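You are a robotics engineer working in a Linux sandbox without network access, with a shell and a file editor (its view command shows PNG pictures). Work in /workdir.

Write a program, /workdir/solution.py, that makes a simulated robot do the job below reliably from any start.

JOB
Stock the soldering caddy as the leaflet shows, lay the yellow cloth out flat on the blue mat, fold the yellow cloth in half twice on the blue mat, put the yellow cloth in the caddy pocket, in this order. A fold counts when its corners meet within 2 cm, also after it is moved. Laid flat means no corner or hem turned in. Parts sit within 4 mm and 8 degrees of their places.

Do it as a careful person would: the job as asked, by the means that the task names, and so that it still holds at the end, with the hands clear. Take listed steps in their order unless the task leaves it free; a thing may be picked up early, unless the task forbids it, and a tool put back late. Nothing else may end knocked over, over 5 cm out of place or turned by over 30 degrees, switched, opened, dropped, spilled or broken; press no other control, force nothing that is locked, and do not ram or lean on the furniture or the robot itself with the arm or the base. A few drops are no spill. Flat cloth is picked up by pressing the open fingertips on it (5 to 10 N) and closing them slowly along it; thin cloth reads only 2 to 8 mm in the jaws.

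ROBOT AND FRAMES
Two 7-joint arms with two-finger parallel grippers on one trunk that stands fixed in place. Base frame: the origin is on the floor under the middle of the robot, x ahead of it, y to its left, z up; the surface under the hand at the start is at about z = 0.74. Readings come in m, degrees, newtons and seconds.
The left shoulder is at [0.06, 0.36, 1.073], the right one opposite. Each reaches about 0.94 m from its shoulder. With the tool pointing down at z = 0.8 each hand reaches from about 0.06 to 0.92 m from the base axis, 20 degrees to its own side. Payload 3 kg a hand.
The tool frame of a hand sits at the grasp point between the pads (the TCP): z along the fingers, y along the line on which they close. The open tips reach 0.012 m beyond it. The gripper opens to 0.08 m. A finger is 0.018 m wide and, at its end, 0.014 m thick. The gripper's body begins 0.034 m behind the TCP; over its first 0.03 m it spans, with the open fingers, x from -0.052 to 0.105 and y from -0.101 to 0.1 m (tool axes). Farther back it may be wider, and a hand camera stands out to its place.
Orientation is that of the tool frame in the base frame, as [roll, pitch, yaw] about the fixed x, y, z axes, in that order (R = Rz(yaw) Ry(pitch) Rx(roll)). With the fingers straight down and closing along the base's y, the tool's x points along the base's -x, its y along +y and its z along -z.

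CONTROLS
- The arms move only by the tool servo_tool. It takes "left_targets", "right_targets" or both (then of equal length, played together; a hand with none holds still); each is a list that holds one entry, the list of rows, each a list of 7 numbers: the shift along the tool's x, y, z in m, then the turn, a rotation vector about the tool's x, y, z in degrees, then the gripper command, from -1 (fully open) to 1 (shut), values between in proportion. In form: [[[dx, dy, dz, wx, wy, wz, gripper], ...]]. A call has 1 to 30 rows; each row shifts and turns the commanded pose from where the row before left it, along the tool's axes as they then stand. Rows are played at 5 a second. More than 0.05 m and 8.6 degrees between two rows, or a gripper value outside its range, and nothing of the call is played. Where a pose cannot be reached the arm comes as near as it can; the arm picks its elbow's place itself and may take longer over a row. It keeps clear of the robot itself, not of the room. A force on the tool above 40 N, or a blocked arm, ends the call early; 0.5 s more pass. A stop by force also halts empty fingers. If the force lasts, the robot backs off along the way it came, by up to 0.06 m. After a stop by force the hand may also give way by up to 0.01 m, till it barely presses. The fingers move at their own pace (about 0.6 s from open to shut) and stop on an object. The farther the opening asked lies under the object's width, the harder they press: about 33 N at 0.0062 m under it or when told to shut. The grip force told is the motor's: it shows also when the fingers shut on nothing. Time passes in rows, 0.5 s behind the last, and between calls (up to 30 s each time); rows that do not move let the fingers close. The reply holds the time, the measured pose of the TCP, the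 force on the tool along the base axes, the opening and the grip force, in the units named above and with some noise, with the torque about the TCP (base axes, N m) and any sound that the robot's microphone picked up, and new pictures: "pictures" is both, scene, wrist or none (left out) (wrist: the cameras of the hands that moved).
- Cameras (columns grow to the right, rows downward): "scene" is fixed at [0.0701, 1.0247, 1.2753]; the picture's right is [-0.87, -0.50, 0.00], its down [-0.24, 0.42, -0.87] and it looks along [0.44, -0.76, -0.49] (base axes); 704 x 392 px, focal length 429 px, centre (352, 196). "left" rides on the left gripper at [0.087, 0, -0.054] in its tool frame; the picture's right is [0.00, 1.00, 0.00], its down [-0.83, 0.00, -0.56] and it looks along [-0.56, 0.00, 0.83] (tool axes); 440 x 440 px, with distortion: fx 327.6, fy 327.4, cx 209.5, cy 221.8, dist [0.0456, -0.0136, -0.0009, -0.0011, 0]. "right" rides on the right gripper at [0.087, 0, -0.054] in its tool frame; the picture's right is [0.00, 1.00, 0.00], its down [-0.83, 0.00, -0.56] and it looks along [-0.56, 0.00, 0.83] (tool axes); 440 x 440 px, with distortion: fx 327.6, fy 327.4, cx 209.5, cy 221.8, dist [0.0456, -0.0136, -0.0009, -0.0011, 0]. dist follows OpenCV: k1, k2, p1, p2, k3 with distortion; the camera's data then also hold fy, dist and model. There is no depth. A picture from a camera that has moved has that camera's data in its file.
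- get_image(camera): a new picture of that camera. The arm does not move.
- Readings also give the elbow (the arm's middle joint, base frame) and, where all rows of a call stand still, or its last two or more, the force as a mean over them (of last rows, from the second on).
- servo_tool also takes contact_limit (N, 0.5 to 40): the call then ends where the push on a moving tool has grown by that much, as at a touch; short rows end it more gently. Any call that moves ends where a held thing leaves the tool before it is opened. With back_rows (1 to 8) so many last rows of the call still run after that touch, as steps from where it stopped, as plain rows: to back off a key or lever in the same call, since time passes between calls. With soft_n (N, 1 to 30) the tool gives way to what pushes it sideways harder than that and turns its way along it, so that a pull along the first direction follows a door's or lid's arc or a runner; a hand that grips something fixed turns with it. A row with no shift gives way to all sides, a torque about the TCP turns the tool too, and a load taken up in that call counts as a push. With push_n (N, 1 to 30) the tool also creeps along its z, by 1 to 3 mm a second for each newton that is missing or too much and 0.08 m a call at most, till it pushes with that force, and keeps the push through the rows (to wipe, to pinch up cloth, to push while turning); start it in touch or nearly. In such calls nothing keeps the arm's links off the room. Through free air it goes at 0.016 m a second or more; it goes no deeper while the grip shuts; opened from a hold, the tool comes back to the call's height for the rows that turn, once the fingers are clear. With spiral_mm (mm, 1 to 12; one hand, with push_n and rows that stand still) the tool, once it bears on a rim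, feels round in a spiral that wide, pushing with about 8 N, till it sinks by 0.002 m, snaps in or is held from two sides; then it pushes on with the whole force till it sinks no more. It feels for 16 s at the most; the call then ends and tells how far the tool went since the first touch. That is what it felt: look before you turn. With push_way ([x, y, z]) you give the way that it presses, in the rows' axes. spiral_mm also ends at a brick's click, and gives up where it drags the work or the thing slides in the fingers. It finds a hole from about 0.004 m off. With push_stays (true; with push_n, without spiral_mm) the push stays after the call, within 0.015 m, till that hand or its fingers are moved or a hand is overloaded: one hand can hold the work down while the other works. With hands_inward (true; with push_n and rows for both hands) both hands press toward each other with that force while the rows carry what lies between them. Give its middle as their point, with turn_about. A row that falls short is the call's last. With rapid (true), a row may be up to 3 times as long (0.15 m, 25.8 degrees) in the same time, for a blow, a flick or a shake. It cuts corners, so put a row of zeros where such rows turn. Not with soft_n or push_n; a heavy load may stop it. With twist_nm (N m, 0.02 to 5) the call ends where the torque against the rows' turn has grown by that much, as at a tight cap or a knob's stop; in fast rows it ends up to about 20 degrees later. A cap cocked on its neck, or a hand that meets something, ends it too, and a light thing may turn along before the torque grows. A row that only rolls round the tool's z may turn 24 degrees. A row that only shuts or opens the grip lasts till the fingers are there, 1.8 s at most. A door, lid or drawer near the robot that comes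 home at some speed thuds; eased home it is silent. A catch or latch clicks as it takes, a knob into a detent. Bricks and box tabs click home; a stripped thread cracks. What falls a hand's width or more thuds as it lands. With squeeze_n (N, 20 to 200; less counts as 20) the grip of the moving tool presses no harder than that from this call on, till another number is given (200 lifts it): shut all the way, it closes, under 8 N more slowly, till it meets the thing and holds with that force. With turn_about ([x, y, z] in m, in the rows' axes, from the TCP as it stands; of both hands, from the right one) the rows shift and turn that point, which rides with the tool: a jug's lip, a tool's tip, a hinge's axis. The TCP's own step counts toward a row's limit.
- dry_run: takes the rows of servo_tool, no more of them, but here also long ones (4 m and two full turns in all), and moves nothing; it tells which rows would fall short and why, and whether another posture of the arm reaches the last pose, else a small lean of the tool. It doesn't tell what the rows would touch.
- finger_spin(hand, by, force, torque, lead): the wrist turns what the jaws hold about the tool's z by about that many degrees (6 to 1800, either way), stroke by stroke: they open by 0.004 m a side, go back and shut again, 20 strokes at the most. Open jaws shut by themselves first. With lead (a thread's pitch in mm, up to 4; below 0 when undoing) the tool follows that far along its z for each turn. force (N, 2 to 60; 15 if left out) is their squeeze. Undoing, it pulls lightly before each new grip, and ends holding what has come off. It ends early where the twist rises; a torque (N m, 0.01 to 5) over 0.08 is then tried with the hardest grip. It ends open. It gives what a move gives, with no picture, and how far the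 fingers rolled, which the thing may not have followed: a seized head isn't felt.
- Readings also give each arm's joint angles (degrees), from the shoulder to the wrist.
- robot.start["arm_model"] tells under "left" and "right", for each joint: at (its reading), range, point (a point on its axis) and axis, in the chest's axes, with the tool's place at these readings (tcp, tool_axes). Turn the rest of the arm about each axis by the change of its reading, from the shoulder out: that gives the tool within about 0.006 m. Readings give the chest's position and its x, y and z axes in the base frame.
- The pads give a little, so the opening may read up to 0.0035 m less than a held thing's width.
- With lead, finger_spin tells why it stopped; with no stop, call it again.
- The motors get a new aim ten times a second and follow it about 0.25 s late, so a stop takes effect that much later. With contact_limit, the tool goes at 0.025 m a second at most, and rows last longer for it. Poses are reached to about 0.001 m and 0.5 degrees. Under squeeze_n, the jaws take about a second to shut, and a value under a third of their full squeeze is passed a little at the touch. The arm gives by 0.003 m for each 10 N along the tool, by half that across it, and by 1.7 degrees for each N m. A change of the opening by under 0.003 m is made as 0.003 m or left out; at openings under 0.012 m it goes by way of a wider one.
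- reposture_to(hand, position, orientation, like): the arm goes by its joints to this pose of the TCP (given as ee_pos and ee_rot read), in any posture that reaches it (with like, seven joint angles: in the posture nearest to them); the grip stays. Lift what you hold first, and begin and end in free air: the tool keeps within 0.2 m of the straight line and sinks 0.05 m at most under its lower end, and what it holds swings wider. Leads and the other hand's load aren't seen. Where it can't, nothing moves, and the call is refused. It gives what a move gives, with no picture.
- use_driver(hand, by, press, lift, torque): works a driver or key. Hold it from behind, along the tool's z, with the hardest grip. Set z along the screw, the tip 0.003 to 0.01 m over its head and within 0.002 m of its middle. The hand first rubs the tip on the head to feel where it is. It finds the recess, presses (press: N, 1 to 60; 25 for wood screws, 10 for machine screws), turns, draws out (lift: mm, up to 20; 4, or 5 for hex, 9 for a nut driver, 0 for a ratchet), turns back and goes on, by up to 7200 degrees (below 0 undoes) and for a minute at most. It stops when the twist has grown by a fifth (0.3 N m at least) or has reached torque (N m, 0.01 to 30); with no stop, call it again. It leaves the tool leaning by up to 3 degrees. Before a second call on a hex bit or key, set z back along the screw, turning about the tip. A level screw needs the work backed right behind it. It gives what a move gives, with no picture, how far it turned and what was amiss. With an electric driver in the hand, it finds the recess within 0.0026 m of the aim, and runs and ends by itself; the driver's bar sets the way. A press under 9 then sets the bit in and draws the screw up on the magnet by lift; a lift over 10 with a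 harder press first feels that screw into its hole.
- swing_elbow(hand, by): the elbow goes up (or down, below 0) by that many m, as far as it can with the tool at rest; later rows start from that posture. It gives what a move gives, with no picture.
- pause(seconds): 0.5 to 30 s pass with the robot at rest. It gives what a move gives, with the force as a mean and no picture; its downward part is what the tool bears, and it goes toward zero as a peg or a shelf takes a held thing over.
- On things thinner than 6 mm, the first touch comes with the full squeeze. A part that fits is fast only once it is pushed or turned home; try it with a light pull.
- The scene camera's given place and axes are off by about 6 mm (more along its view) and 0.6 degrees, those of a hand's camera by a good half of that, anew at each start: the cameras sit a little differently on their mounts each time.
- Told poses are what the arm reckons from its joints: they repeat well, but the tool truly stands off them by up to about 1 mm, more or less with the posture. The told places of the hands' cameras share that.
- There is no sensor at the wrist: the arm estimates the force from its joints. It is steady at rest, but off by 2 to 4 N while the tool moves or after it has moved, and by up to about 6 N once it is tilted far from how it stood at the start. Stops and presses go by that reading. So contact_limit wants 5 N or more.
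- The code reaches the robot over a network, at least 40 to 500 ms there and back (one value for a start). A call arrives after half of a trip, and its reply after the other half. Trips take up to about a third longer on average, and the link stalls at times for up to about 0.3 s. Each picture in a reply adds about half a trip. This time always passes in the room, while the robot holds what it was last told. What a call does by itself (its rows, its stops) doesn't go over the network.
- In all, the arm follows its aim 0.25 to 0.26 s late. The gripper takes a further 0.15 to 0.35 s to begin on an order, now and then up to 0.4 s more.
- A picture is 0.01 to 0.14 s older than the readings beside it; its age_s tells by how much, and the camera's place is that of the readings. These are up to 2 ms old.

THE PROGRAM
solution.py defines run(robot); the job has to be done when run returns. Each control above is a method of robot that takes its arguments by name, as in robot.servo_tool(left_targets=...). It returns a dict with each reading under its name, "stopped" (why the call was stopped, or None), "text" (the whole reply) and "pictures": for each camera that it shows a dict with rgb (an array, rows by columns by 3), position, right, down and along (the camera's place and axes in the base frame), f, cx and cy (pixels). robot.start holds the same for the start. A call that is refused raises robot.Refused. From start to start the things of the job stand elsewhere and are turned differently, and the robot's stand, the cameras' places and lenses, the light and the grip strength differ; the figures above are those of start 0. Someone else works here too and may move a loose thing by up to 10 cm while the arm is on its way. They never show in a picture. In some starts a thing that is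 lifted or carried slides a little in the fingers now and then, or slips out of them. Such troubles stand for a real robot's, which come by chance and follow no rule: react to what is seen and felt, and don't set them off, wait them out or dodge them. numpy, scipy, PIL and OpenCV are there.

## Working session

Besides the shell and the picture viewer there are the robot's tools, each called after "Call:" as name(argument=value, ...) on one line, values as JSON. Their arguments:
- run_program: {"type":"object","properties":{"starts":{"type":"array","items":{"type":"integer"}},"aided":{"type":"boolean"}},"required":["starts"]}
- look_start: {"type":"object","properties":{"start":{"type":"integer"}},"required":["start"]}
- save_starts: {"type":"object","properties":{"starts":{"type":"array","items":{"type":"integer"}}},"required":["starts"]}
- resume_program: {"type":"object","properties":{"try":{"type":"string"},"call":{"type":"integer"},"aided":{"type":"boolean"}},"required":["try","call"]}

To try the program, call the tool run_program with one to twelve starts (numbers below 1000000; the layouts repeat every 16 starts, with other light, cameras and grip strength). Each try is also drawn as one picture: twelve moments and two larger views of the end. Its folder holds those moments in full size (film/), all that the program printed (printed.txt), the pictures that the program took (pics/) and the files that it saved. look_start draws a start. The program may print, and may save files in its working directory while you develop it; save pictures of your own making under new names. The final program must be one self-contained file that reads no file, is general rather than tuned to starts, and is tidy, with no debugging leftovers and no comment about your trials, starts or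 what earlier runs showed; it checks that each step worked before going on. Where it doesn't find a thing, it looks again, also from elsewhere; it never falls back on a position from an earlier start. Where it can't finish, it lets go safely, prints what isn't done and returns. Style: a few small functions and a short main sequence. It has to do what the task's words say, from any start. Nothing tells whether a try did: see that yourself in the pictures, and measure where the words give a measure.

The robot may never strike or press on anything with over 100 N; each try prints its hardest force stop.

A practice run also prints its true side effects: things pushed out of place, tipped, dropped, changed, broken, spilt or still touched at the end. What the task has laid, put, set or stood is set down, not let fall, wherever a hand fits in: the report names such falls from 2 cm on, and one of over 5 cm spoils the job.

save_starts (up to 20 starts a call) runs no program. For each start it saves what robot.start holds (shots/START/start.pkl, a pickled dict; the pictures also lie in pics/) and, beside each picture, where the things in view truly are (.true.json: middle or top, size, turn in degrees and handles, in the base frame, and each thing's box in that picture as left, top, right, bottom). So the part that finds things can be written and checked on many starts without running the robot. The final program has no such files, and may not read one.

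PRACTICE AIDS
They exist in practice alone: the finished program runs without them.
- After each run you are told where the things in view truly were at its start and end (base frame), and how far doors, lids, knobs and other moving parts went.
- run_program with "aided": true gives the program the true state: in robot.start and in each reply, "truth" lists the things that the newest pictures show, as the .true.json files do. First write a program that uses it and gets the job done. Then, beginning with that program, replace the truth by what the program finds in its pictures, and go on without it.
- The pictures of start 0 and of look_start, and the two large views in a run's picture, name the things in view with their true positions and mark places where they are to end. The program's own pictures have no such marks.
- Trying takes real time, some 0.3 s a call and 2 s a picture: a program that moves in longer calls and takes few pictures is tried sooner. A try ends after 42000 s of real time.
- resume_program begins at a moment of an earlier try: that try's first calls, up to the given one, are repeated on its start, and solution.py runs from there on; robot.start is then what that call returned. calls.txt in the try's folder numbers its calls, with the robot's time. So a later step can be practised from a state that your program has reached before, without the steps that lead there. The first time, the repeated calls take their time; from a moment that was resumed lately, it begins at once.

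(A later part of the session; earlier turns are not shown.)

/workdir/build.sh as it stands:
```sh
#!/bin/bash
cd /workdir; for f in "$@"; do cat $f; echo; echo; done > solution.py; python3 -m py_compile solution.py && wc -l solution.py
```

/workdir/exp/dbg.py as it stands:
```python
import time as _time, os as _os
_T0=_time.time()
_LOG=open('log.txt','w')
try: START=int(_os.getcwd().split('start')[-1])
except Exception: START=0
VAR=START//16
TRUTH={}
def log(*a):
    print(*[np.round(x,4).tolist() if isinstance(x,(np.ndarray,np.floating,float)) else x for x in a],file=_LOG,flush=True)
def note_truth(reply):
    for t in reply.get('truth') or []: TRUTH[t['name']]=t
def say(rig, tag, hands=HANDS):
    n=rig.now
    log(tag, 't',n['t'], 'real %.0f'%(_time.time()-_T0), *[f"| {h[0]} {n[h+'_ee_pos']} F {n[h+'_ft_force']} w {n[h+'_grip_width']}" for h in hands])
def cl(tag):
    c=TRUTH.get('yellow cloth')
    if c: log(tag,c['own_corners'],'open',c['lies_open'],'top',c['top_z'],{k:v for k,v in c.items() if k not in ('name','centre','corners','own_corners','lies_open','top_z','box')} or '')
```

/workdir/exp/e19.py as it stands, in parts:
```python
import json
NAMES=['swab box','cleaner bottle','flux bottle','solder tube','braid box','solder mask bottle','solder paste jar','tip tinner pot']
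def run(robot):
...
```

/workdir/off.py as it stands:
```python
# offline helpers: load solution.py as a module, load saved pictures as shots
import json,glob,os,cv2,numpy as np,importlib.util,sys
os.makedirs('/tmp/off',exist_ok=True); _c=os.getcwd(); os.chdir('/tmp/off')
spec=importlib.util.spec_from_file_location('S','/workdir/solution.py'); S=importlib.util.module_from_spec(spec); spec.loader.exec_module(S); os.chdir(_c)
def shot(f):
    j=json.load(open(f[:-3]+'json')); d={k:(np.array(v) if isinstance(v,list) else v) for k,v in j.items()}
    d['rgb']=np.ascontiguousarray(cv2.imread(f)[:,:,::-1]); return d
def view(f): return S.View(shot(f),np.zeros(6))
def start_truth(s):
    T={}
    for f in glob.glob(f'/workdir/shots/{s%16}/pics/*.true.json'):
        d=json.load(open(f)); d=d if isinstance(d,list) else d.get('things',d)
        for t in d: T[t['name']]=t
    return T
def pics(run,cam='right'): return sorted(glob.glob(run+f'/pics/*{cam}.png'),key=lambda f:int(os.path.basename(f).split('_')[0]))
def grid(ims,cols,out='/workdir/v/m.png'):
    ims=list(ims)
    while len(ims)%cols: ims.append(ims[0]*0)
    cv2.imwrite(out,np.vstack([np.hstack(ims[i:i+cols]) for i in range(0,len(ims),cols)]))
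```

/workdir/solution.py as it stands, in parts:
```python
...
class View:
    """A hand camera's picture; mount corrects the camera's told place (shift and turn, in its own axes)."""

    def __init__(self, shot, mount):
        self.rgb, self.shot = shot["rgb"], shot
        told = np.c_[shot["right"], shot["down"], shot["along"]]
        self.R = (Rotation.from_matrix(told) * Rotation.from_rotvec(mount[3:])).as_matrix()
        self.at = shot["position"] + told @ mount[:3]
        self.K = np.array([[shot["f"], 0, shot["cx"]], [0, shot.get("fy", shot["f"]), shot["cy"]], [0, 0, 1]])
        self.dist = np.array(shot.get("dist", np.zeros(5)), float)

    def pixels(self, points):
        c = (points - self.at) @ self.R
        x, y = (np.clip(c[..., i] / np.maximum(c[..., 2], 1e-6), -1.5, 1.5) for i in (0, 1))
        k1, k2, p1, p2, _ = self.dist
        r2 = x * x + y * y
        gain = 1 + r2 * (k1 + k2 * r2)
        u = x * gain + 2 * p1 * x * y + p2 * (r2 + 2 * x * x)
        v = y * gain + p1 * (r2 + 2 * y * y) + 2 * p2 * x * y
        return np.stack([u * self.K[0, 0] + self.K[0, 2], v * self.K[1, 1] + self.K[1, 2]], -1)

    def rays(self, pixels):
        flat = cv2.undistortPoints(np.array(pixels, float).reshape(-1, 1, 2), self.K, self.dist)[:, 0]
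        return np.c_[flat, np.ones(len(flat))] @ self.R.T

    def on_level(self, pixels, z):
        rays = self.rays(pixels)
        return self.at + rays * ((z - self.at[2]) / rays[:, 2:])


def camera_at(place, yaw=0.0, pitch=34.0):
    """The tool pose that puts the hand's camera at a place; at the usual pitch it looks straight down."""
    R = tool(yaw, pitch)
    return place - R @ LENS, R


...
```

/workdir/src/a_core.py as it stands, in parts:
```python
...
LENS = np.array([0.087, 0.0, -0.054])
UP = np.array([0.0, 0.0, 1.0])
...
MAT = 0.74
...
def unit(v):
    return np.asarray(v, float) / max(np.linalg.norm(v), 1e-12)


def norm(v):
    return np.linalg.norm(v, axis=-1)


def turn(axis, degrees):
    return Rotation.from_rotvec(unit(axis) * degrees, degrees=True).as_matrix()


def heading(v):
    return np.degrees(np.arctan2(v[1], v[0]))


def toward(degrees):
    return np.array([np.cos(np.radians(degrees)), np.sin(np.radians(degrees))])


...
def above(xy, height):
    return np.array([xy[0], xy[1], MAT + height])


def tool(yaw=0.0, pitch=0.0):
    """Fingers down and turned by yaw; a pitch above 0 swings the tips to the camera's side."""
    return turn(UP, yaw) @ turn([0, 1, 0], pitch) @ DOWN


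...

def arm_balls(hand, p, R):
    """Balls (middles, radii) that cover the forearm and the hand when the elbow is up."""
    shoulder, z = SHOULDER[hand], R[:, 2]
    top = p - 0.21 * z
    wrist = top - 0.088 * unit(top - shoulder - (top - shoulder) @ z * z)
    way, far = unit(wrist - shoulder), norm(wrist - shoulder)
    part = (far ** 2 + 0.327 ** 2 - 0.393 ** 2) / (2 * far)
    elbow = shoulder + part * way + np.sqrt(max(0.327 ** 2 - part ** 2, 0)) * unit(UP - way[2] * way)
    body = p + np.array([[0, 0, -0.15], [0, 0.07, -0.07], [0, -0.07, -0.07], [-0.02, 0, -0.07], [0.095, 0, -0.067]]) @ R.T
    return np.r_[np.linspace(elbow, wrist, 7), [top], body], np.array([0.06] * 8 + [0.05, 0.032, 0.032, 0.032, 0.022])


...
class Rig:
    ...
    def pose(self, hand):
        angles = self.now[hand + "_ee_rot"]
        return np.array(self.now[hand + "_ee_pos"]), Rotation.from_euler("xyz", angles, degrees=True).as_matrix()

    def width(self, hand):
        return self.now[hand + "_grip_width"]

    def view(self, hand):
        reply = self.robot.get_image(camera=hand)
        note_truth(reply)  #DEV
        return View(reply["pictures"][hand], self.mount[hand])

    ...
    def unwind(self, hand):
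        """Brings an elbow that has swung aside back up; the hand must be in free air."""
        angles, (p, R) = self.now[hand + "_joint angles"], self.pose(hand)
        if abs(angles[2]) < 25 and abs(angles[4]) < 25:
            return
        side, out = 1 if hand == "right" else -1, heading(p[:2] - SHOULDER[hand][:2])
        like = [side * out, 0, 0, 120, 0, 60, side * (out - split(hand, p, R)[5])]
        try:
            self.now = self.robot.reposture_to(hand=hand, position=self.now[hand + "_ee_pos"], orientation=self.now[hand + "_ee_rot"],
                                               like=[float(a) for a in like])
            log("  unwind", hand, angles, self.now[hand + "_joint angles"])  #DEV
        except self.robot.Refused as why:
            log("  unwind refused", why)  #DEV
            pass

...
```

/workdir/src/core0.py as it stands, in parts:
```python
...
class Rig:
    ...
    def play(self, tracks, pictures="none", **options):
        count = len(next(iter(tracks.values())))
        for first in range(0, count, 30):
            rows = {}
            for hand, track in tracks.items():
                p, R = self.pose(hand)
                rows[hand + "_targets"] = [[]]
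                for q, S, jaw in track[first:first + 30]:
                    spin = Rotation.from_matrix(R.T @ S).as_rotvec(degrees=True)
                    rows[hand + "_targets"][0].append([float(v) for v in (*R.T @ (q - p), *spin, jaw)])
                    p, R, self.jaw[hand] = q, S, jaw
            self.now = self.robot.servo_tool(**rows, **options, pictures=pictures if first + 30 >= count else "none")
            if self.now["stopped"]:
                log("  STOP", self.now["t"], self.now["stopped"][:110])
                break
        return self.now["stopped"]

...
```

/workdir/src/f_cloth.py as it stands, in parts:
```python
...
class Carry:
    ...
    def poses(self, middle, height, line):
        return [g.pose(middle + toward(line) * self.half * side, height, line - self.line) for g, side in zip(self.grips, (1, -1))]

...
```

```bash
cd /workdir
cp src/b_view.py src/b_view_old.py; cp src/c_bench.py src/c_bench_old.py
cat > src/b_view.py <<'E'
# ---------------------------------------------------------------- seeing

class View:
    """A hand camera's picture; mount corrects the camera's told place (shift and turn, in its own axes)."""

    def __init__(self, shot, mount, fingers=()):
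        self.shot, self.fingers = shot, fingers
        self.rgb = cv2.GaussianBlur(shot["rgb"].astype(np.float32), (0, 0), 0.6)
        self.K = np.array([[shot["f"], 0, shot["cx"]], [0, shot.get("fy", shot["f"]), shot["cy"]], [0, 0, 1]])
        self.dist = np.array(shot.get("dist", np.zeros(5)), float)
        self.aim(mount)

    def aim(self, mount):
        told = np.c_[self.shot["right"], self.shot["down"], self.shot["along"]]
        self.R = (Rotation.from_matrix(told) * Rotation.from_rotvec(mount[3:])).as_matrix()
        self.at = self.shot["position"] + told @ mount[:3]

    def pixels(self, points):
        c = (points - self.at) @ self.R
        x, y = (np.clip(c[..., i] / np.maximum(c[..., 2], 1e-6), -1.5, 1.5) for i in (0, 1))
        k1, k2, p1, p2, _ = self.dist
        r2 = x * x + y * y
        gain = 1 + r2 * (k1 + k2 * r2)
        u = x * gain + 2 * p1 * x * y + p2 * (r2 + 2 * x * x)
        v = y * gain + p1 * (r2 + 2 * y * y) + 2 * p2 * x * y
        return np.stack([u * self.K[0, 0] + self.K[0, 2], v * self.K[1, 1] + self.K[1, 2]], -1)

    def on_level(self, pixels, z):
        flat = cv2.undistortPoints(np.array(pixels, float).reshape(-1, 1, 2), self.K, self.dist)[:, 0]
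        rays = np.c_[flat, np.ones(len(flat))] @ self.R.T
        return self.at + rays * ((z - self.at[2]) / rays[:, 2:])

    def scale(self, point):
        """Pixels a metre at a point."""
        return self.K[0, 0] / max((point - self.at) @ self.R[:, 2], 0.05)

    def covered_by(self, solids, wider=0):
        """The pixels behind convex solids, each given by its corners."""
        mask = np.zeros(self.rgb.shape[:2], np.uint8)
        for corners in solids:
            cv2.fillConvexPoly(mask, cv2.convexHull(np.int32(self.pixels(corners) * 16)), 1, shift=4)
        return cv2.dilate(mask, np.ones((2 * wider + 1,) * 2)) > 0


def camera_at(place, yaw=0.0, pitch=34.0):
    """The tool pose that puts the hand's camera at a place; at the usual pitch it looks straight down."""
    R = tool(yaw, pitch)
    return place - R @ LENS, R


def sample(image, pixels, outside=0.0):
    """An image's values at an array of pixels."""
    image, places = np.float32(image), np.float32(pixels).reshape(-1, pixels.shape[-2], 2)
    values = cv2.remap(image, places, None, cv2.INTER_LINEAR, borderValue=(outside,) * 3)
    return values.reshape(pixels.shape[:-1] + image.shape[2:])


def blurred(mask, sigma):
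    return cv2.GaussianBlur(np.float32(mask), (0, 0), sigma)


def yellow(view):
    r, g, b = view.rgb.transpose(2, 0, 1)
    return (np.minimum(r, g) - b > 0.35 * r + 4) & (g > 0.62 * r) & (r > 0.9 * g)


def blue(view):
    r, g, b = view.rgb.transpose(2, 0, 1)
    return (b > 1.15 * r + 3) & (g > r)


def outline(view, solids):
    """Points round the silhouette of convex solids, with their outward normals in the picture."""
    points, normals = [], []
    for corners in solids:
        pixels = view.pixels(corners)
        hull = cv2.convexHull(np.float32(pixels), returnPoints=False)[:, 0]
        hull = np.r_[hull, hull[0]]
        sides = np.diff(pixels[hull], axis=0)
        along = np.r_[0, np.cumsum(norm(sides))]
        steps = np.linspace(0, along[-1], int(min(along[-1] / 3, 90)) + 3)[1:-1]
        points.append(np.stack([np.interp(steps, along, c) for c in corners[hull].T], 1))
        sides = sides[np.searchsorted(along, steps) - 1]
        normals.append(sides[:, ::-1] * [1, -1] / norm(sides)[:, None])
    points, normals = np.vstack(points), np.vstack(normals)
    outer = sample(view.covered_by(solids), view.pixels(points) + 2 * normals) < 0.5
    return points[outer], normals[outer]


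def edges(view, inside, solids, reach):
    """Where the picture has the solids' outline: its points, their true pixels, the normals and weights."""
    points, normals = outline(view, solids)
    if not len(points):
        return points, normals, normals, np.zeros(0)
    steps, start = np.arange(-reach - 2, reach + 2.1, 0.5), view.pixels(points)
    lines = start[:, None] + normals[:, None] * steps[:, None]
    rgb, inside, steps = sample(view.rgb, lines), sample(inside, lines, np.nan), steps[4:-4]
    gate = np.nan_to_num(np.clip(inside[:, :-8] - inside[:, 8:], 0, 1))
    sharp = norm(rgb[:, 5:-3] - rgb[:, 3:-5]) * gate
    best = steps[np.argmax(sharp * np.exp(-(steps / reach) ** 2 / 2), 1)]
    peak = (sharp * (abs(steps - best[:, None]) < 1.6)) ** 3 + 1e-9
    shifts = peak @ steps / peak.sum(1)
    return points, start + normals * shifts[:, None], normals, np.clip(peak.max(1) ** (1 / 3) / 15 - 0.15, 0, 1)


def misfit(view, points, pixels, normals, weights):
    return ((view.pixels(points) - pixels) * normals).sum(1) * weights


def best_fit(misfits, x, reach):
    """The numbers (in units of how far they may be off) that leave the least misfit, stray edges aside."""
    soft = max(reach / 5, 0.4)
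    return least_squares(lambda x: np.r_[np.arcsinh(np.concatenate(misfits(x)) / soft) * soft, x], x, max_nfev=8, diff_step=None).x
E
cat > src/c_parts.py <<'E'
# ---------------------------------------------------------------- the parts and the caddy

BOARD, HOLE_FLOOR, CADDY_TOP = 0.75, 0.754, 0.772


def box(low, high):
    return np.array(list(itertools.product(*zip(low, high))), float)


def circle(radius, z):
    return np.c_[toward(np.arange(0, 360, 10)).T * radius, np.full(36, z)]


class Part:
    """A part with its hole and colours. Its own axes have z toward its top and a box's wide side along x.

    A round part is given by (height, radius) pairs from its foot up, a box by its size, all in mm.
    """

    def __init__(self, name, hole, colours, profile=None, size=None):
        self.name, self.hole, self.colours, self.is_box = name, np.array(hole) / 1000, colours, profile is None
        self.size = np.array(size or [2 * profile[0][1]] * 2 + [profile[-1][0]]) / 1000
        self.pose, self.seated, half = None, False, self.size / 2
        if self.is_box:
            self.solids, self.shoulder = [box(-half, half)], half[2]
        else:
            rims = [circle(r / 1000, z / 1000 - half[2]) for z, r in profile]
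            self.solids, self.shoulder = [np.r_[a, b] for a, b in zip(rims, rims[1:]) if b[0, 2] > a[0, 2]], rims[1][0, 2]

    def at(self, pose=None):
        p, R = pose or self.pose
        return [p + corners @ R.T for corners in self.solids]

    def depth(self, R):
        """How far the part reaches below its middle."""
        return -(np.vstack(self.solids) @ R[2]).min()

    def tilt(self):
        return np.degrees(np.arccos(np.clip(self.pose[1][2, 2], -1, 1)))


def leaflet_parts():
    """The parts in the order of the leaflet's steps; colours are multiples of the board's grey."""
    return [
        Part("swab box", (78, -31), [(1.75, 1.22, 1.28), (0.8, 0.47, 0.52)], size=(42, 24, 76)),
        Part("cleaner bottle", (78, 31), [(1.65, 1.58, 1.52), (1.3, 1.24, 1.17)], [(0, 20), (73, 20), (78, 11.5), (92, 11.5)]),
        Part("flux bottle", (26, -31), [(1.25, 0.66, 0.07), (1.45, 0.85, 0.35)], [(0, 14), (56, 14), (60, 8.3), (69, 8.3), (69, 3), (81, 1)]),
        Part("solder tube", (26, 31), [(0.1, 0.42, 0.95), (0.4, 0.76, 1.55)], [(0, 10), (78, 10)]),
        Part("braid box", (-22, -31), [(0.38, 0.35, 0.34), (0.08, 0.06, 0.05)], size=(48, 18, 52)),
        Part("mask bottle", (-22, 31), [(0.55, 0.18, 0.8), (1.05, 0.62, 1.3)], [(0, 12), (48, 12), (52, 7), (60, 7), (60, 2.8), (72, 0.8)]),
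        Part("tinner pot", (-74, 31), [(1.1, 0.2, 0.1), (1.6, 0.58, 0.5)], [(0, 22.5), (35, 22.5)]),
        Part("paste jar", (-74, -31), [(0.15, 0.85, 0.33), (0.65, 1.25, 0.78)], [(0, 17), (44, 17)]),
    ]


BACKGROUNDS = [(1, 1, 1), (0.62, 0.63, 0.62), (0.58, 0.82, 1.08), (0.22, 0.42, 0.62), (0.08, 0.17, 0.25), (0.85, 0.8, 0.7), (1.7, 1.35, 0.2)]


def hole_rim(part, wider):
    """The outline of a part's hole, or of the ring round it, in the caddy's axes."""
    x, y = part.size[1::-1] / 2 + 0.001 + wider
    return np.r_[part.hole, 0] + (box((-x, -y, 0), (x, y, 0))[::2] if part.is_box else circle(x, 0))


def dark_rims(parts):
    """The outlines of the dark patches on the caddy's top; the first two rings are too pale to count."""
    return [hole_rim(part, 0.003 * (i > 1)) for i, part in enumerate(parts)]


def find_caddy(view, parts):
    """The caddy's pose, roughly, from the pattern of its holes; None if it isn't in the picture."""
    step, best = 0.003, (0.45, None)
    centre = view.on_level([view.K[:2, 2]], CADDY_TOP)[0]
    grid = centre + np.mgrid[-0.3:0.3:step, -0.3:0.3:step, 0:1][..., 0].transpose(1, 2, 0)
    top = sample(view.rgb.min(2), view.pixels(grid))
    for yaw in range(-180, 180, 5):
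        R, pattern = turn(UP, yaw), np.full((85, 85), 0.5, np.float32)
        for rim, shade in zip([box((-0.106, -0.065, 0), (0.106, 0.065, 0))] + dark_rims(parts), [1.0] + [0.0] * 8):
            cv2.fillConvexPoly(pattern, cv2.convexHull(np.int32(((rim @ R.T)[:, 1::-1] / step + 42) * 16)), shade, shift=4)
        _, score, _, (column, row) = cv2.minMaxLoc(cv2.matchTemplate(top, pattern, cv2.TM_CCOEFF_NORMED))
        if score > best[0]:
            best = score, (grid[row + 42, column + 42], R)
    log("  caddy", best[0])  #DEV
    return best[1]


def shifted(pose, x):
    return pose[0] + x[:3], Rotation.from_rotvec(x[3:]).as_matrix() @ pose[1]


def fit_caddy(views, parts, caddy, mount, freedom, reaches):
    """The caddy's pose and the camera's mount that bring the rings of the empty holes into line with the pictures."""
    rims = [rim for rim, part in zip(dark_rims(parts), parts) if not part.seated]
    solids = [solid for part in parts if part.pose for solid in part.at()]
    darks = [np.where(v.covered_by([*v.fingers, *solids], 4), np.nan, -v.rgb.min(2) / 100) for v in views]
    x = np.zeros(12)

    def misfits(x):
        p, R = shifted(caddy, (x * freedom)[:6])
        for view in views:
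            view.aim(mount + (x * freedom)[6:])
        return [misfit(v, p + (points - now[0]) @ now[1] @ R.T, *rest) * v.scale(p) / 2000 for v, (points, *rest) in zip(views, marks)]

    for reach in reaches:
        now = shifted(caddy, (x * freedom)[:6])
        marks = [edges(v, dark, [now[0] + rim @ now[1].T for rim in rims], reach) for v, dark in zip(views, darks)]
        x = best_fit(misfits, x, reach)
        misfits(x)
    fit_caddy.last = marks, misfits(x)  #DEV
    return shifted(caddy, (x * freedom)[:6]), mount + (x * freedom)[6:]
E
python3 - <<'E'
import re
s=open('/workdir/src/a_core.py').read()
s=s.replace('''def arm_balls(''','''def hand_boxes(opening):
    """The fingers, then the rest of the hand, as boxes (two opposite corners) in the tool's axes."""
    y = opening / 2
    finger = np.array([[(-0.009, y, -0.008), (0.009, y + 0.014, 0.012)], [(-0.0105, y + 0.002, -0.034), (0.0105, y + 0.027, -0.008)]])
    rest = [[(-0.023, -0.102, -0.045), (0.023, 0.102, -0.034)], [(-0.03, -0.102, -0.11), (0.03, 0.102, -0.045)],
            [(-0.052, -0.017, -0.088), (0, 0.017, -0.046)], [(0, -0.016, -0.085), (0.116, 0.016, -0.048)],
            [(-0.05, -0.05, -0.26), (0.05, 0.05, -0.1)]]
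    return np.r_[finger, finger * [1, -1, 1], rest]


def arm_balls(''')
s=s.replace('''        return View(reply["pictures"][hand], self.mount[hand])''','''        p, R = self.pose(hand)
        fingers = [p + box(*corners) @ R.T for corners in hand_boxes(self.width(hand))[:4]]
        return View(reply["pictures"][hand], self.mount[hand], fingers)''')
open('/workdir/src/a_core.py','w').write(s)
E
cat >> off.py <<'E'
def wview(f,opening=.08,mount=np.zeros(6)):
    s=shot(f); C=np.c_[s['right'],s['down'],s['along']]; T=np.array([[0,1,0],[-.829,0,-.559],[-.559,0,.829]]).T
    R=S.Rotation.from_matrix(C@T.T).as_matrix(); p=s['position']-R@S.LENS
    v=S.View(s,mount,[p+S.box(*c)@R.T for c in S.hand_boxes(opening)[:4]]); v.tool=(p,R); return v
def draw(v,solids,im=None,k=2,col=(0,255,255)):
    if im is None: im=cv2.resize(v.shot['rgb'][:,:,::-1],None,fx=k,fy=k,interpolation=cv2.INTER_CUBIC)
    for c in solids: cv2.polylines(im,[cv2.convexHull(np.int32(((v.pixels(c)+.5)*k-.5)*16))],True,col,1,cv2.LINE_AA,shift=4)
    return im
E
cat > t_cal.py <<'E'
from off import *
import time,pickle
np.set_printoptions(precision=2,suppress=True,linewidth=200)
out={}; ims=[]; acc=[]
for run in sorted(glob.glob('runs/025_*')):
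    fs=pics(run,'left')[1:]; V=[wview(f) for f in fs[:7]]; parts=S.leaflet_parts(); T=json.load(open(run+'/truth.json'))
    t=time.time(); c=S.find_caddy(V[0],parts); t1=time.time()
    c2,m=S.fit_caddy(V[1:],parts,c,np.zeros(6),np.array([.01,.01,.0002,0,0,.05,.004,.004,.004,.007,.007,.007]),(14,8,4,2,2))
    marks,mis=S.fit_caddy.last; b=np.array(T['caddy board']['centre'])
    print(run[-3:],(c[0]-b)*1000,(c2[0]-b)*1000,'yaw %.2f'%S.heading(c2[1][:,0]),'mount',m*1000,'rms',np.array([np.median(abs(e[k[3]>.5])) for e,k in zip(mis,marks)]),'%.1f %.1f'%(t1-t,time.time()-t1))
    out[run]=(c2,m)
    row=[]
    for part in parts:  # per-hole residual fit: dx,dy,grow
        A=[];y=[]
        for v,(pts,px,n,w) in list(zip(V[1:],marks))[:3]:
            loc=(v.on_level(px,c2[0][2])-c2[0])@c2[1]; mod=(pts-c2[0])@c2[1]; k=(S.norm((mod[:,:2]-part.hole)/(part.size[1::-1]/2+.005))<1.45)&(w>.5)
            nn=v.on_level(px+n,c2[0][2])-v.on_level(px,c2[0][2]); d=mod[:,:2]-part.hole
            nn=d/S.norm(d)[:,None] if not part.is_box else np.eye(2)[np.argmax(abs(d)/part.size[1::-1].clip(0)-0*d,1)]*np.sign(d)
            A.append(np.c_[nn[k],np.ones(k.sum())]); y.append(((loc-mod)[k,:2]*nn[k]).sum(1))
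        row.append(np.linalg.lstsq(np.vstack(A),np.concatenate(y),rcond=None)[0]*1000)
    acc.append(row)
    if len(ims)<6:
        v=V[1+len(ims)]; ims.append(draw(v,[c2[0]+r@c2[1].T for r in S.dark_rims(parts)]+v.fingers,k=1.4)[::-1,::-1])
print(np.median(acc,0).T, np.std(acc,0).T,sep='\n')
pickle.dump(out,open('v/cal.pkl','wb')); grid(ims,3)
E
./build.sh src/a_core.py src/b_view.py exp/dbg.py src/c_parts.py && python3 t_cal.py; cat /tmp/off/log.txt | tr '\n' ' '
```

```text
486 solution.py
400 [ 2.17 33.94 22.  ] [ 0.01 33.43 22.  ] yaw -0.06 mount [  0.22  -0.82 -10.2    2.52   3.98  -1.27] rms [0.07 0.07 0.1  0.18 0.14 0.08] 0.1 0.5
401 [-1.2  34.74 22.  ] [ 0.24 33.95 21.95] yaw -0.11 mount [ 0.26  2.24 -1.28 -0.71  1.06  7.98] rms [0.11 0.1  0.14 0.25 0.13 0.12] 0.1 0.6
402 [ 0.37 37.74 22.  ] [-0.53 34.46 21.92] yaw -0.15 mount [-2.34  1.54 -2.64  1.86 -4.69  3.85] rms [0.13 0.18 0.15 0.17 0.13 0.12] 0.1 0.7
403 [-3.56 35.91 22.  ] [-0.2  35.32 22.  ] yaw 0.07 mount [-1.58  1.95  9.7  -0.99  4.6  -1.42] rms [0.15 0.14 0.14 0.15 0.07 0.07] 0.1 0.6
404 [-2.25 31.54 22.  ] [-0.5  34.81 22.08] yaw 0.07 mount [ 2.82  0.4   3.35 -4.1   0.17 -2.38] rms [0.13 0.14 0.17 0.15 0.17 0.13] 0.1 0.5
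405 [-0.74 31.62 22.  ] [-1.32 35.2  21.97] yaw 0.11 mount [ 1.95 -0.92 -0.11  3.11  1.68  2.75] rms [0.13 0.12 0.13 0.24 0.13 0.09] 0.1 0.7
406 [-0.75 40.09 22.  ] [ 1.18 35.34 21.99] yaw 0.01 mount [ -1.79   0.17 -10.    -2.41   2.31   0.8 ] rms [0.11 0.09 0.11 0.13 0.08 0.04] 0.1 0.5
407 [ 3.9  39.32 22.  ] [ 0.5  35.89 21.94] yaw 0.11 mount [-2.68 -3.24 -0.77  1.03 -1.71 -6.17] rms [0.08 0.12 0.1  0.3  0.15 0.18] 0.1 0.6
408 [-1.08 31.13 22.  ] [-0.65 35.3  21.96] yaw -0.05 mount [ 0.88  0.52 -0.9  -3.48  5.4   5.36] rms [0.1  0.1  0.12 0.2  0.14 0.08] 0.1 0.6
409 [-2.49 37.04 22.  ] [-0.72 35.81 21.98] yaw 0.14 mount [-0.64 -0.26  1.69 -5.53  1.84 -0.  ] rms [0.12 0.14 0.12 0.13 0.11 0.05] 0.1 0.5
410 [-0.85 40.09 22.  ] [-0.67 35.58 22.03] yaw -0.03 mount [-3.5   1.1  -5.67  0.44 -2.16 -1.33] rms [0.13 0.1  0.16 0.22 0.16 0.1 ] 0.1 0.6
412 [-1.48 38.   22.  ] [ 0.57 35.58 21.93] yaw -0.04 mount [-3.76 -0.2  -0.12 -3.99  0.85  5.15] rms [0.18 0.18 0.15 0.27 0.22 0.15] 0.1 0.6
[[ 0.01  0.02 -0.03 -0.01 -0.04 -0.02 -0.04 -0.02]
 [ 0.03  0.04 -0.04 -0.02 -0.02 -0.01 -0.    0.01]
 [-0.23 -0.32  0.04 -0.01 -0.03  0.01  0.06  0.02]]
[[0.06 0.07 0.02 0.03 0.01 0.02 0.03 0.03]
 [0.02 0.04 0.01 0.02 0.01 0.02 0.03 0.02]
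 [0.06 0.07 0.02 0.04 0.04 0.04 0.04 0.03]]
  caddy 0.6547   caddy 0.6864   caddy 0.6906   caddy 0.759   caddy 0.7482   caddy 0.7265   caddy 0.6429   caddy 0.7323   caddy 0.7136   caddy 0.72   caddy 0.6866   caddy 0.714 
```

View /workdir/v/m.png

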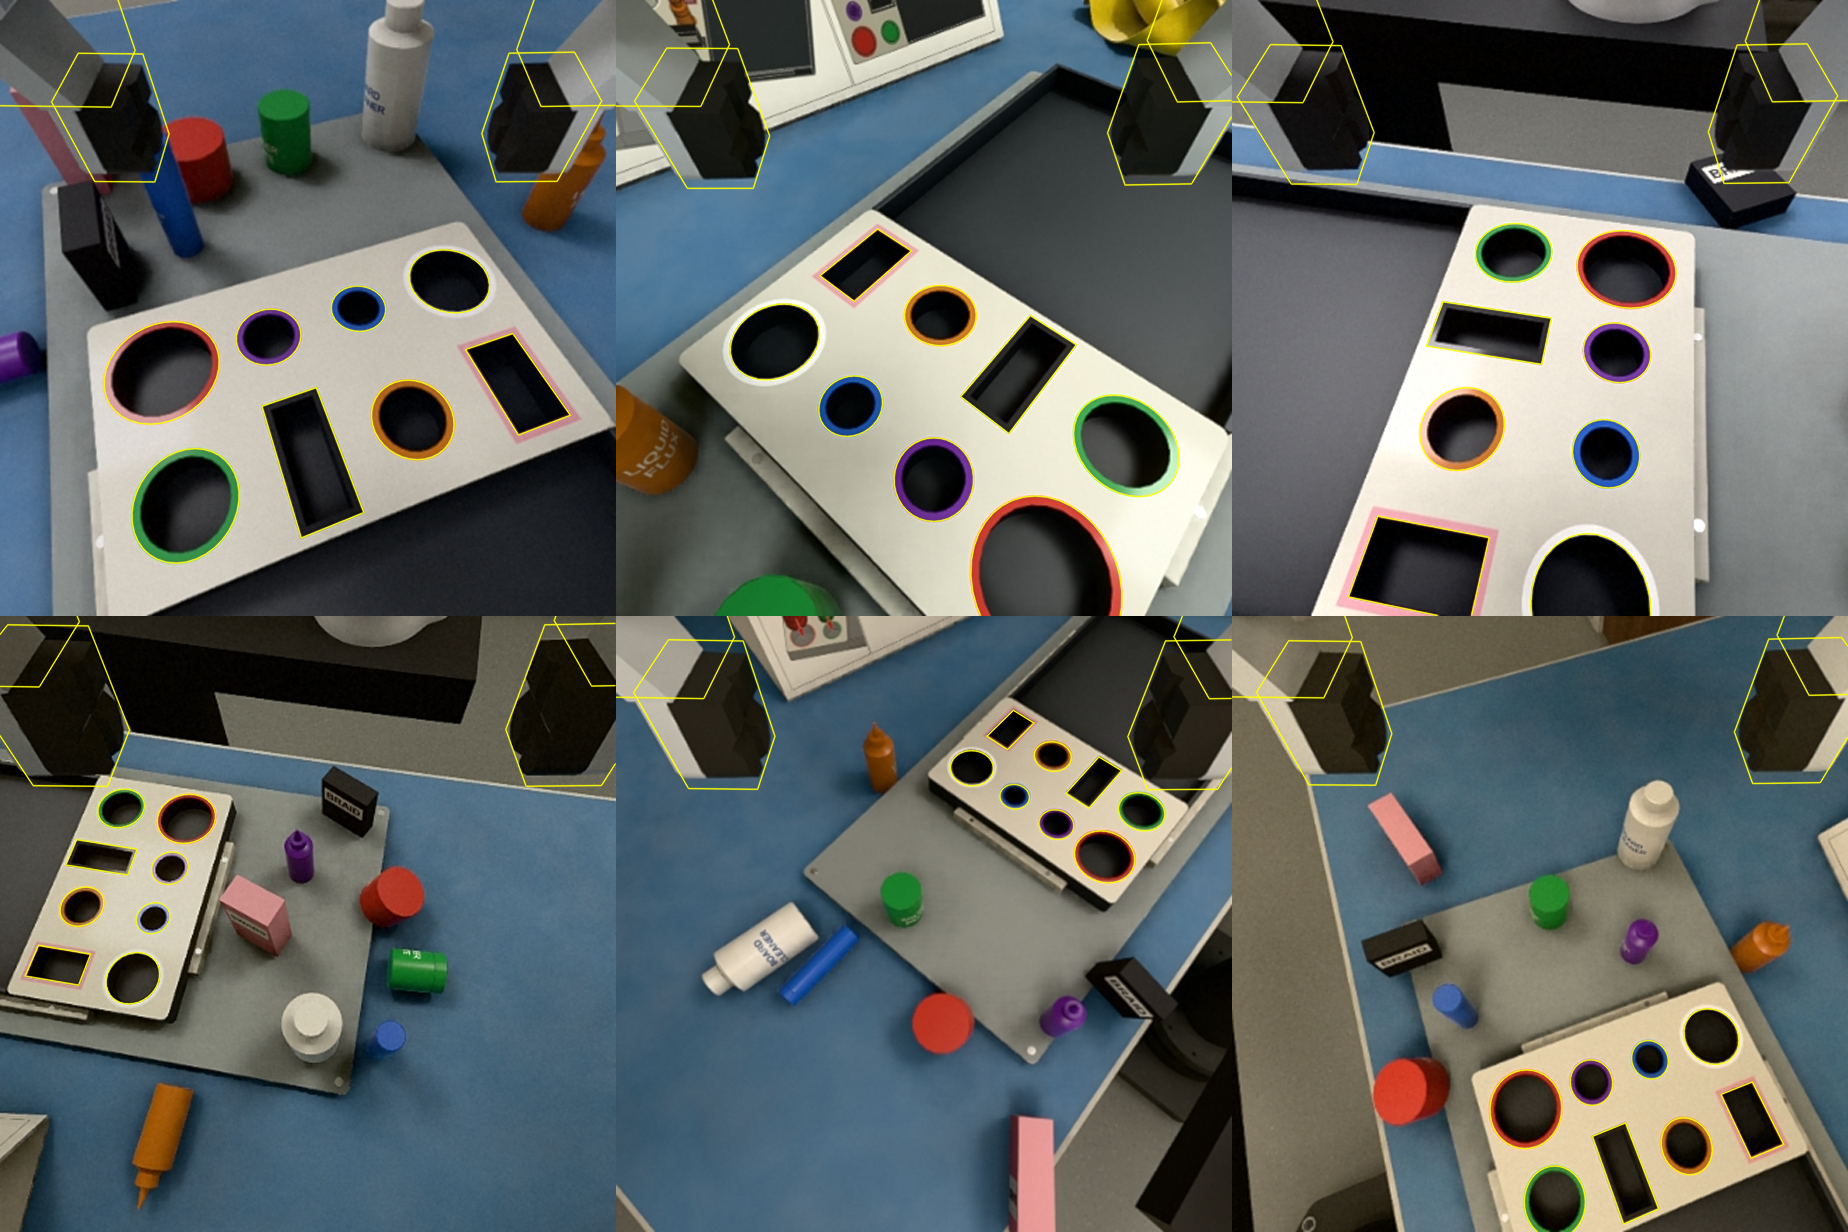

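```bash
cd /workdir && python3 - <<'E'
s=open('/workdir/src/a_core.py').read()
s=s.replace('''        fingers = [p + box(*corners) @ R.T for corners in hand_boxes(self.width(hand))[:4]]
        return View(reply["pictures"][hand], self.mount[hand], fingers)''','''        return View(reply["pictures"][hand], self.mount[hand], p + fingers(self.width(hand)) @ R.T)''')
a=s.index('def hand_boxes('); b=s.index('def arm_balls(')
s=s[:a]+'''def box(low, high):
    return np.array(list(itertools.product(*zip(low, high))), float)


def fingers(opening):
    """The corners of both fingers in the tool's axes."""
    side = [(0, 0.012), (0.014, 0.012), (0.027, -0.016), (0.027, -0.034), (0, -0.034)]
    return np.array([[(x, s * (opening / 2 + y), z) for y, z in side for x in (-0.01, 0.01)] for s in (1, -1)])


PALM = [box((-0.023, -0.102, -0.045), (0.023, 0.102, -0.034)), box((-0.03, -0.102, -0.11), (0.03, 0.102, -0.045)),
        box((-0.052, -0.017, -0.088), (0, 0.017, -0.046)), box((0, -0.016, -0.085), (0.116, 0.016, -0.048)),
        box((-0.05, -0.05, -0.26), (0.05, 0.05, -0.1))]


'''+s[b:]
open('/workdir/src/a_core.py','w').write(s)
s=open('/workdir/src/c_parts.py').read()
a=s.index('def box('); b=s.index('def circle(')
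s=s[:a]+s[b:]
open('/workdir/src/c_parts.py','w').write(s)
s=open('/workdir/off.py').read()
s=s.replace("[p+S.box(*c)@R.T for c in S.hand_boxes(opening)[:4]]","p+S.fingers(opening)@R.T")
open('/workdir/off.py','w').write(s)
E
cat > src/d_find.py <<'E'
# ---------------------------------------------------------------- finding the parts

def tints(rgb):
    r, g, b = np.moveaxis(np.float32(rgb), -1, 0)
    total = r + g + b + 0.15
    return np.stack([(r - b) / total, 0.6 * (2 * g - r - b) / total, 0.13 * np.log(total)], -1)


def classify(view, parts, grey):
    """Notes for each pixel the name of the part whose colour it has."""
    names, colours = zip(*[(part.name, c) for part in parts for c in part.colours], *[("", c) for c in BACKGROUNDS])
    known = tints(colours)
    nearest_colour = np.argmax(tints(view.rgb / grey) @ known.T - (known ** 2).sum(1) / 2, -1)
    nearest_colour[np.median(view.rgb, 2) > 243] = names.index("cleaner bottle")
    view.masks = {name: np.isin(nearest_colour, [i for i, n in enumerate(names) if n == name]) for name in set(names)}
    return view


def likeness(view, part, others):
    """1 where the picture has the part's colour, 0 where it has not, and nan where something may hide the part."""
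    nearer = [o for o in others if o.pose and o is not part and (not part.pose or norm(o.pose[0] - view.at) < norm(part.pose[0] - view.at))]
    own = view.masks[part.name]
    hidden = view.covered_by(view.fingers, 2) | view.covered_by([s for o in nearer for s in o.at()], 1) & ~own
    return np.where(hidden, np.nan, blurred(own, 0.7))


def likely_places(views, likes, part, around):
    """The few places where all pictures show a patch of the part's colour and size."""
    grid = np.mgrid[-0.3:0.33:0.006, -0.3:0.55:0.006, 0.755:0.81:0.017].transpose(1, 2, 3, 0) + [*around[:2], 0]
    votes = 0
    for view, like in zip(views, likes):
        sigma, like = 0.25 * part.size.mean() * view.scale(around), np.nan_to_num(like)
        votes = votes + np.sqrt(sample(np.maximum(blurred(like, sigma) - blurred(like, 2.5 * sigma), 0), view.pixels(grid)))
    votes = votes.max(2)
    peaks = votes * (votes == ndimage.maximum_filter(votes, 11))
    return [grid.reshape(-1, *grid.shape[2:])[i, 1] for i in np.argsort(-peaks, axis=None)[:3] if peaks.flat[i] > 0.6 * peaks.max()]


def attitudes(part):
    """The ways in which a part can stand or lie."""
    rests = [np.eye(3), turn([1, 0, 0], 90)] + [turn([0, 1, 0], 90)] * part.is_box
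    even = part.is_box or len(part.solids) == 1
    yaws = range(0, 180 if even else 360, 15)
    return [turn(UP, yaw) @ R for i, R in enumerate(rests) for yaw in (yaws if i or part.is_box else [0])]


def match(view, like, solids, middle, shifts):
    """How well the solids, shifted in several ways, fill a patch of their colour and leave none round them."""
    inner = view.covered_by(solids)
    x, y, w, h = cv2.boundingRect(np.uint8(inner))
    if not w:
        return np.zeros(len(shifts))
    inner = np.pad(np.uint8(inner[y:y + h, x:x + w]), 5)
    rim = cv2.dilate(inner, np.ones((11, 11))) - cv2.dilate(inner, np.ones((3, 3)))
    patch = np.pad(like, 45, constant_values=np.nan)[y:y + h + 90, x:x + w + 90]
    scores = cv2.matchTemplate(np.float32(np.nan_to_num(patch - 0.4)), np.float32(inner), cv2.TM_CCORR)
    scores -= 0.6 * cv2.matchTemplate(np.float32(np.nan_to_num(patch)), np.float32(rim), cv2.TM_CCORR)
    return sample(scores, view.pixels(middle + shifts) - view.pixels(middle) + 40) / view.scale(middle) ** 2


def rough_poses(views, likes, part, around):
    """The part's likeliest poses, the best first."""
    shifts, found = np.mgrid[-0.021:0.022:0.003, -0.021:0.022:0.003, 0:0.036:0.005].reshape(3, -1).T, []
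    for place, R in itertools.product(likely_places(views, likes, part, around), attitudes(part)):
        p = above(place, part.depth(R))
        scores = sum(match(view, like, part.at((p, R)), p, shifts) for view, like in zip(views, likes))
        found.append((scores.max(), (p + shifts[np.argmax(scores)], R)))
    return [pose for _, pose in sorted(found, key=lambda pair: -pair[0])]


def refine(views, likes, part, pose, freedom, reaches, axes=np.eye(3)):
    """The pose, changed along and about the axes as far as freedom lets it, that fits the part's outline to the pictures."""
    x = np.zeros(6)

    def moved(x):
        return shifted(pose, ((x * freedom).reshape(2, 3) @ axes.T).ravel())

    def misfits(x):
        p, R = moved(x)
        return [misfit(v, p + (points - now[0]) @ now[1] @ R.T, *rest) for v, (points, *rest) in zip(views, marks)]

    for reach in reaches:
        now = moved(x)
        marks = [edges(view, like, part.at(now), reach) for view, like in zip(views, likes)]
        x = best_fit(misfits, x, reach)
    weights = np.concatenate([mark[3] for mark in marks])
    return moved(x), (weights * np.exp(-(np.concatenate(misfits(x)) / (weights + 1e-6)) ** 2)).sum() / max(len(weights), 1)


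def at_rest(part, pose):
    """The pose with a face or side set level on the surface under it, if it is nearly so; else None."""
    p, R = pose
    axis = R[:, np.argmax(abs(R[2]))] if part.is_box else R[:, 2] if abs(R[2, 2]) > 0.7 else unit(UP - R[2, 2] * R[:, 2])
    swing = np.cross(axis * np.sign(axis[2]), UP)
    R = Rotation.from_rotvec(swing).as_matrix() @ R
    level = min((MAT, BOARD, HOLE_FLOOR, CADDY_TOP), key=lambda z: abs(z + part.depth(R) - p[2]) + 0.002 * (z > BOARD))
    if norm(swing) < 0.1 and abs(level + part.depth(R) - p[2]) < 0.004:
        return np.r_[p[:2], level + part.depth(R)], R


ANY_WAY = np.array([0.02, 0.02, 0.02, 0.4, 0.4, 0.4])
ON_THE_LEVEL = np.array([0.02, 0.02, 0, 0, 0, 0.4])


def locate(views, part, others, around):
    """Finds a part's pose in several pictures; tells how much of its outline they bear out."""
    likes = [likeness(view, part, others) for view in views]
    fits = [refine(views, likes, part, pose, ANY_WAY, (8, 6, 4, 3, 2)) for pose in rough_poses(views, likes, part, around)[:3]]
    pose, support = max(fits, key=lambda fit: fit[1], default=(None, 0))
    if pose and at_rest(part, pose):
        pose, support = refine(views, likes, part, at_rest(part, pose), ON_THE_LEVEL, (2, 2))
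    part.pose = pose
    return support
E
cat > t_find.py <<'E'
from off import *
import time,pickle,sys
np.set_printoptions(precision=1,suppress=True,linewidth=200)
cal=pickle.load(open('v/cal.pkl','rb')); ims=[]; res={}
TN={'mask bottle':'solder mask bottle','tinner pot':'tip tinner pot','paste jar':'solder paste jar'}
def grey_of(V,c):
    g=c[0]+np.mgrid[-.12:.12:.005,.085:.205:.005,-.022:-.021].reshape(3,-1).T@c[1].T
    px=np.vstack([S.sample(v.rgb,v.pixels(g),np.nan) for v in V]); return np.nanmedian(px,0)
def load(run):
    c,m=cal[run]; fs=pics(run,'left')[1:]; V=[wview(f,mount=m) for f in fs]; parts=S.leaflet_parts(); grey=grey_of(V[4:7],c)
    for v in V: S.classify(v,parts,grey)
    return c,V,parts,json.load(open(run+'/truth.json'))
if __name__=='__main__':
  for run in sorted(cal):
    if len(sys.argv)>1 and run[-3:] not in sys.argv[1:]: continue
    c,V,parts,T=load(run); off=c[0][:2]-np.array(T['caddy board']['centre'][:2])-[0,.035]; t=time.time(); print(run[-3:],end='')
    for part in parts:
        sup=S.locate(V[4:7],part,parts,c[0]); tr=T[TN.get(part.name,part.name)]
        e=(part.pose[0]-tr['centre']-np.r_[off,0])*1000; tl=min(part.tilt(),180-part.tilt())
        print(f" |{part.name[:4]} {sup:.2f} {S.norm(e):.1f} {tl-tr['tilt']:.0f}",end='')
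    print(' %.0fs'%(time.time()-t)); res[run]=[p.pose for p in parts]
    for v in V[4:7]: ims.append(draw(v,[s for p in parts for s in p.at()],k=1.4)[::-1,::-1])
  if len(sys.argv)==1: pickle.dump(res,open('v/poses.pkl','wb'))
  grid(ims[:6],3)
E
./build.sh src/a_core.py src/b_view.py exp/dbg.py src/c_parts.py src/d_find.py && python3 t_find.py
```

```text
601 solution.py
400 |swab 0.76 0.4 0 |clea 0.15 197.2 90 |flux 0.75 0.6 0 |sold 0.74 0.1 0 |brai 0.65 0.5 0 |mask 0.69 0.8 -0 |tinn 0.79 0.7 0 |past 0.85 0.3 0 4s
401 |swab 0.73 1.0 0 |clea 0.16 186.4 90 |flux 0.71 0.5 0 |sold 0.68 0.6 0 |brai 0.49 0.9 -0 |mask 0.71 0.7 0 |tinn 0.90 0.8 -0 |past 0.78 0.7 0 5s
402 |swab 0.64 1.5 -2 |clea 0.21 219.8 89 |flux 0.65 0.7 0 |sold 0.74 0.8 0 |brai 0.45 8.8 -8 |mask 0.81 0.8 0 |tinn 0.78 1.0 0 |past 0.88 0.5 0 5s
403 |swab 0.75 0.1 0 |clea 0.13 193.4 90 |flux 0.70 1.7 -0 |sold 0.79 0.2 0 |brai 0.81 0.4 0 |mask 0.84 0.2 0 |tinn 0.84 0.7 -2 |past 0.82 0.1 -0 5s
404 |swab 0.70 0.3 -0 |clea 0.14 297.9 -0 |flux 0.73 0.8 0 |sold 0.79 0.7 -0 |brai 0.21 247.5 67 |mask 0.78 0.7 0 |tinn 0.87 0.5 -1 |past 0.87 0.2 0 6s
405 |swab 0.85 0.6 -0 |clea 0.71 0.6 0 |flux 0.72 1.0 0 |sold 0.75 0.2 0 |brai 0.23 246.8 32 |mask 0.81 0.4 0 |tinn 0.80 0.4 -2 |past 0.88 0.4 0 6s
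406 |swab 0.74 0.1 0 |clea 0.25 304.9 -6 |flux 0.78 0.7 0 |sold 0.82 0.3 0 |brai 0.70 0.2 0 |mask 0.79 0.2 0 |tinn 0.79 0.5 0 |past 0.82 0.3 1 5s
407 |swab 0.75 0.7 0 |clea 0.15 199.3 90 |flux 0.72 1.2 0 |sold 0.69 0.9 0 |brai 0.78 0.7 0 |mask 0.71 1.4 -0 |tinn 0.79 1.0 0 |past 0.84 0.7 0 5s
408 |swab 0.72 0.3 0 |clea 0.17 207.6 90 |flux 0.75 0.7 0 |sold 0.81 0.5 0 |brai 0.44 0.6 -4 |mask 0.74 0.2 -0 |tinn 0.74 0.7 0 |past 0.87 0.4 0 6s
409 |swab 0.79 0.2 0 |clea 0.48 0.1 -0 |flux 0.74 0.9 0 |sold 0.79 0.4 0 |brai 0.22 177.7 -7 |mask 0.78 1.0 -0 |tinn 0.84 0.6 0 |past 0.84 0.4 0 5s
410 |swab 0.76 0.3 0 |clea 0.66 0.5 0 |flux 0.66 0.9 -0 |sold 0.70 0.7 -0 |brai 0.55 0.8 0 |mask 0.67 1.0 -0 |tinn 0.78 0.7 2 |past 0.85 0.2 0 6s
412 |swab 0.83 0.4 -0 |clea 0.59 0.3 0 |flux 0.60 1.1 3 |sold 0.55 0.2 0 |brai 0.60 0.8 0 |mask 0.63 1.9 -0 |tinn 0.85 0.3 -0 |past 0.80 0.4 0 5s
```

```bash
cd /workdir && python3 - <<'E'
s=open('/workdir/src/d_find.py').read()
a=s.index('def locate(')
s=s[:a]+'''def locate(views, part, others, caddy):
    """Finds a part's pose in several pictures, on the caddy only if it is nowhere else."""
    part.pose, body = None, caddy[0] + box((-0.122, -0.285, -0.022), (0.122, 0.082, 0)) @ caddy[1].T
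    likes = [likeness(view, part, others) for view in views]
    for searched in ([np.where(v.covered_by([body]), np.nan, like) for v, like in zip(views, likes)], likes):
        fits = [refine(views, likes, part, pose, ANY_WAY, (8, 6, 4, 3, 2)) for pose in rough_poses(views, searched, part, caddy[0])[:4]]
        pose, support = max(fits, key=lambda fit: fit[1], default=(None, 0))
        if support > 0.3:
            part.pose = refine(views, likes, part, at_rest(part, pose), ON_THE_LEVEL, (2, 2))[0] if at_rest(part, pose) else pose
            break
    return support
'''
s=s.replace('''    own = view.masks[part.name]
''','''    gap = np.ones((int(0.016 * view.scale(part.pose[0] if part.pose else above(view.at, 0))) | 1,) * 2)
    own = cv2.morphologyEx(np.uint8(view.masks[part.name]), cv2.MORPH_CLOSE, gap) > 0
''')
open('/workdir/src/d_find.py','w').write(s)
s=open('/workdir/t_find.py').read()
s=s.replace("S.locate(V[4:7],part,parts,c[0]);","S.locate(V[4:7],part,parts,c);").replace("        e=(part","        if not part.pose: print(' | NONE %.2f'%sup,end=''); continue\n        e=(part").replace("for p in parts for s in p.at()","for p in parts if p.pose for s in p.at()")
open('/workdir/t_find.py','w').write(s)
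E
./build.sh src/a_core.py src/b_view.py exp/dbg.py src/c_parts.py src/d_find.py && python3 t_find.py
```

```text
604 solution.py
400 |swab 0.80 0.4 0 |clea 0.64 0.1 0 |flux 0.76 0.6 0 |sold 0.75 0.0 0 |brai 0.60 0.7 0 |mask 0.73 1.0 -0 |tinn 0.76 0.7 0 |past 0.86 0.3 0 4s
401 |swab 0.75 1.0 0 |clea 0.65 0.1 0 |flux 0.75 0.5 0 |sold 0.73 0.6 0 |brai 0.45 1.5 -23 |mask 0.73 0.7 0 |tinn 0.90 0.8 -0 |past 0.80 0.7 0 5s
402 |swab 0.65 1.5 -2 | NONE 0.22 |flux 0.68 0.7 0 |sold 0.76 0.7 0 |brai 0.52 2.9 -28 |mask 0.82 0.8 0 |tinn 0.83 1.0 0 |past 0.87 0.6 0 6s
403 |swab 0.77 0.1 0 |clea 0.70 0.3 0 |flux 0.75 1.6 -0 |sold 0.77 0.1 0 |brai 0.86 0.3 0 |mask 0.86 0.2 0 |tinn 0.84 0.7 -2 |past 0.85 0.1 -0 5s
404 |swab 0.70 0.3 -0 |clea 0.62 0.9 -0 |flux 0.75 0.8 0 |sold 0.80 0.7 -0 | NONE 0.20 |mask 0.79 0.7 0 |tinn 0.87 0.5 -1 |past 0.87 0.2 0 7s
405 |swab 0.87 0.7 -0 |clea 0.73 0.6 0 |flux 0.74 0.9 0 |sold 0.76 0.2 0 |brai 0.83 0.1 0 |mask 0.87 0.4 0 |tinn 0.81 0.4 -1 |past 0.89 0.4 0 5s
406 |swab 0.70 0.1 0 |clea 0.55 1.6 -0 |flux 0.81 0.8 0 |sold 0.83 0.3 0 |brai 0.73 0.3 0 |mask 0.82 0.2 0 |tinn 0.82 0.6 0 |past 0.86 0.3 1 5s
407 |swab 0.82 0.7 0 |clea 0.70 0.8 0 |flux 0.74 1.3 0 |sold 0.72 1.0 0 |brai 0.79 0.6 0 |mask 0.72 2.1 -0 |tinn 0.82 1.0 0 |past 0.83 0.7 0 6s
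408 |swab 0.69 0.2 0 |clea 0.65 0.1 0 |flux 0.78 0.7 0 |sold 0.83 0.5 0 |brai 0.51 0.5 -0 |mask 0.74 0.5 -0 |tinn 0.72 0.6 0 |past 0.89 0.4 0 7s
409 |swab 0.81 0.2 0 |clea 0.33 150.5 -0 |flux 0.75 0.9 0 |sold 0.80 0.4 0 |brai 0.55 1.2 -0 |mask 0.81 1.0 -0 |tinn 0.83 0.6 0 |past 0.84 0.4 0 7s
410 |swab 0.70 0.3 0 |clea 0.42 155.6 90 |flux 0.78 0.7 -0 |sold 0.72 0.7 -0 |brai 0.59 1.0 0 |mask 0.68 1.3 -0 |tinn 0.79 0.6 1 |past 0.85 0.2 0 9s
412 |swab 0.85 0.5 -0 |clea 0.65 0.3 0 |flux 0.61 1.3 3 |sold 0.60 0.3 0 |brai 0.51 3.2 6 |mask 0.65 1.9 -0 |tinn 0.85 0.3 -0 |past 0.81 0.4 0 6s
```

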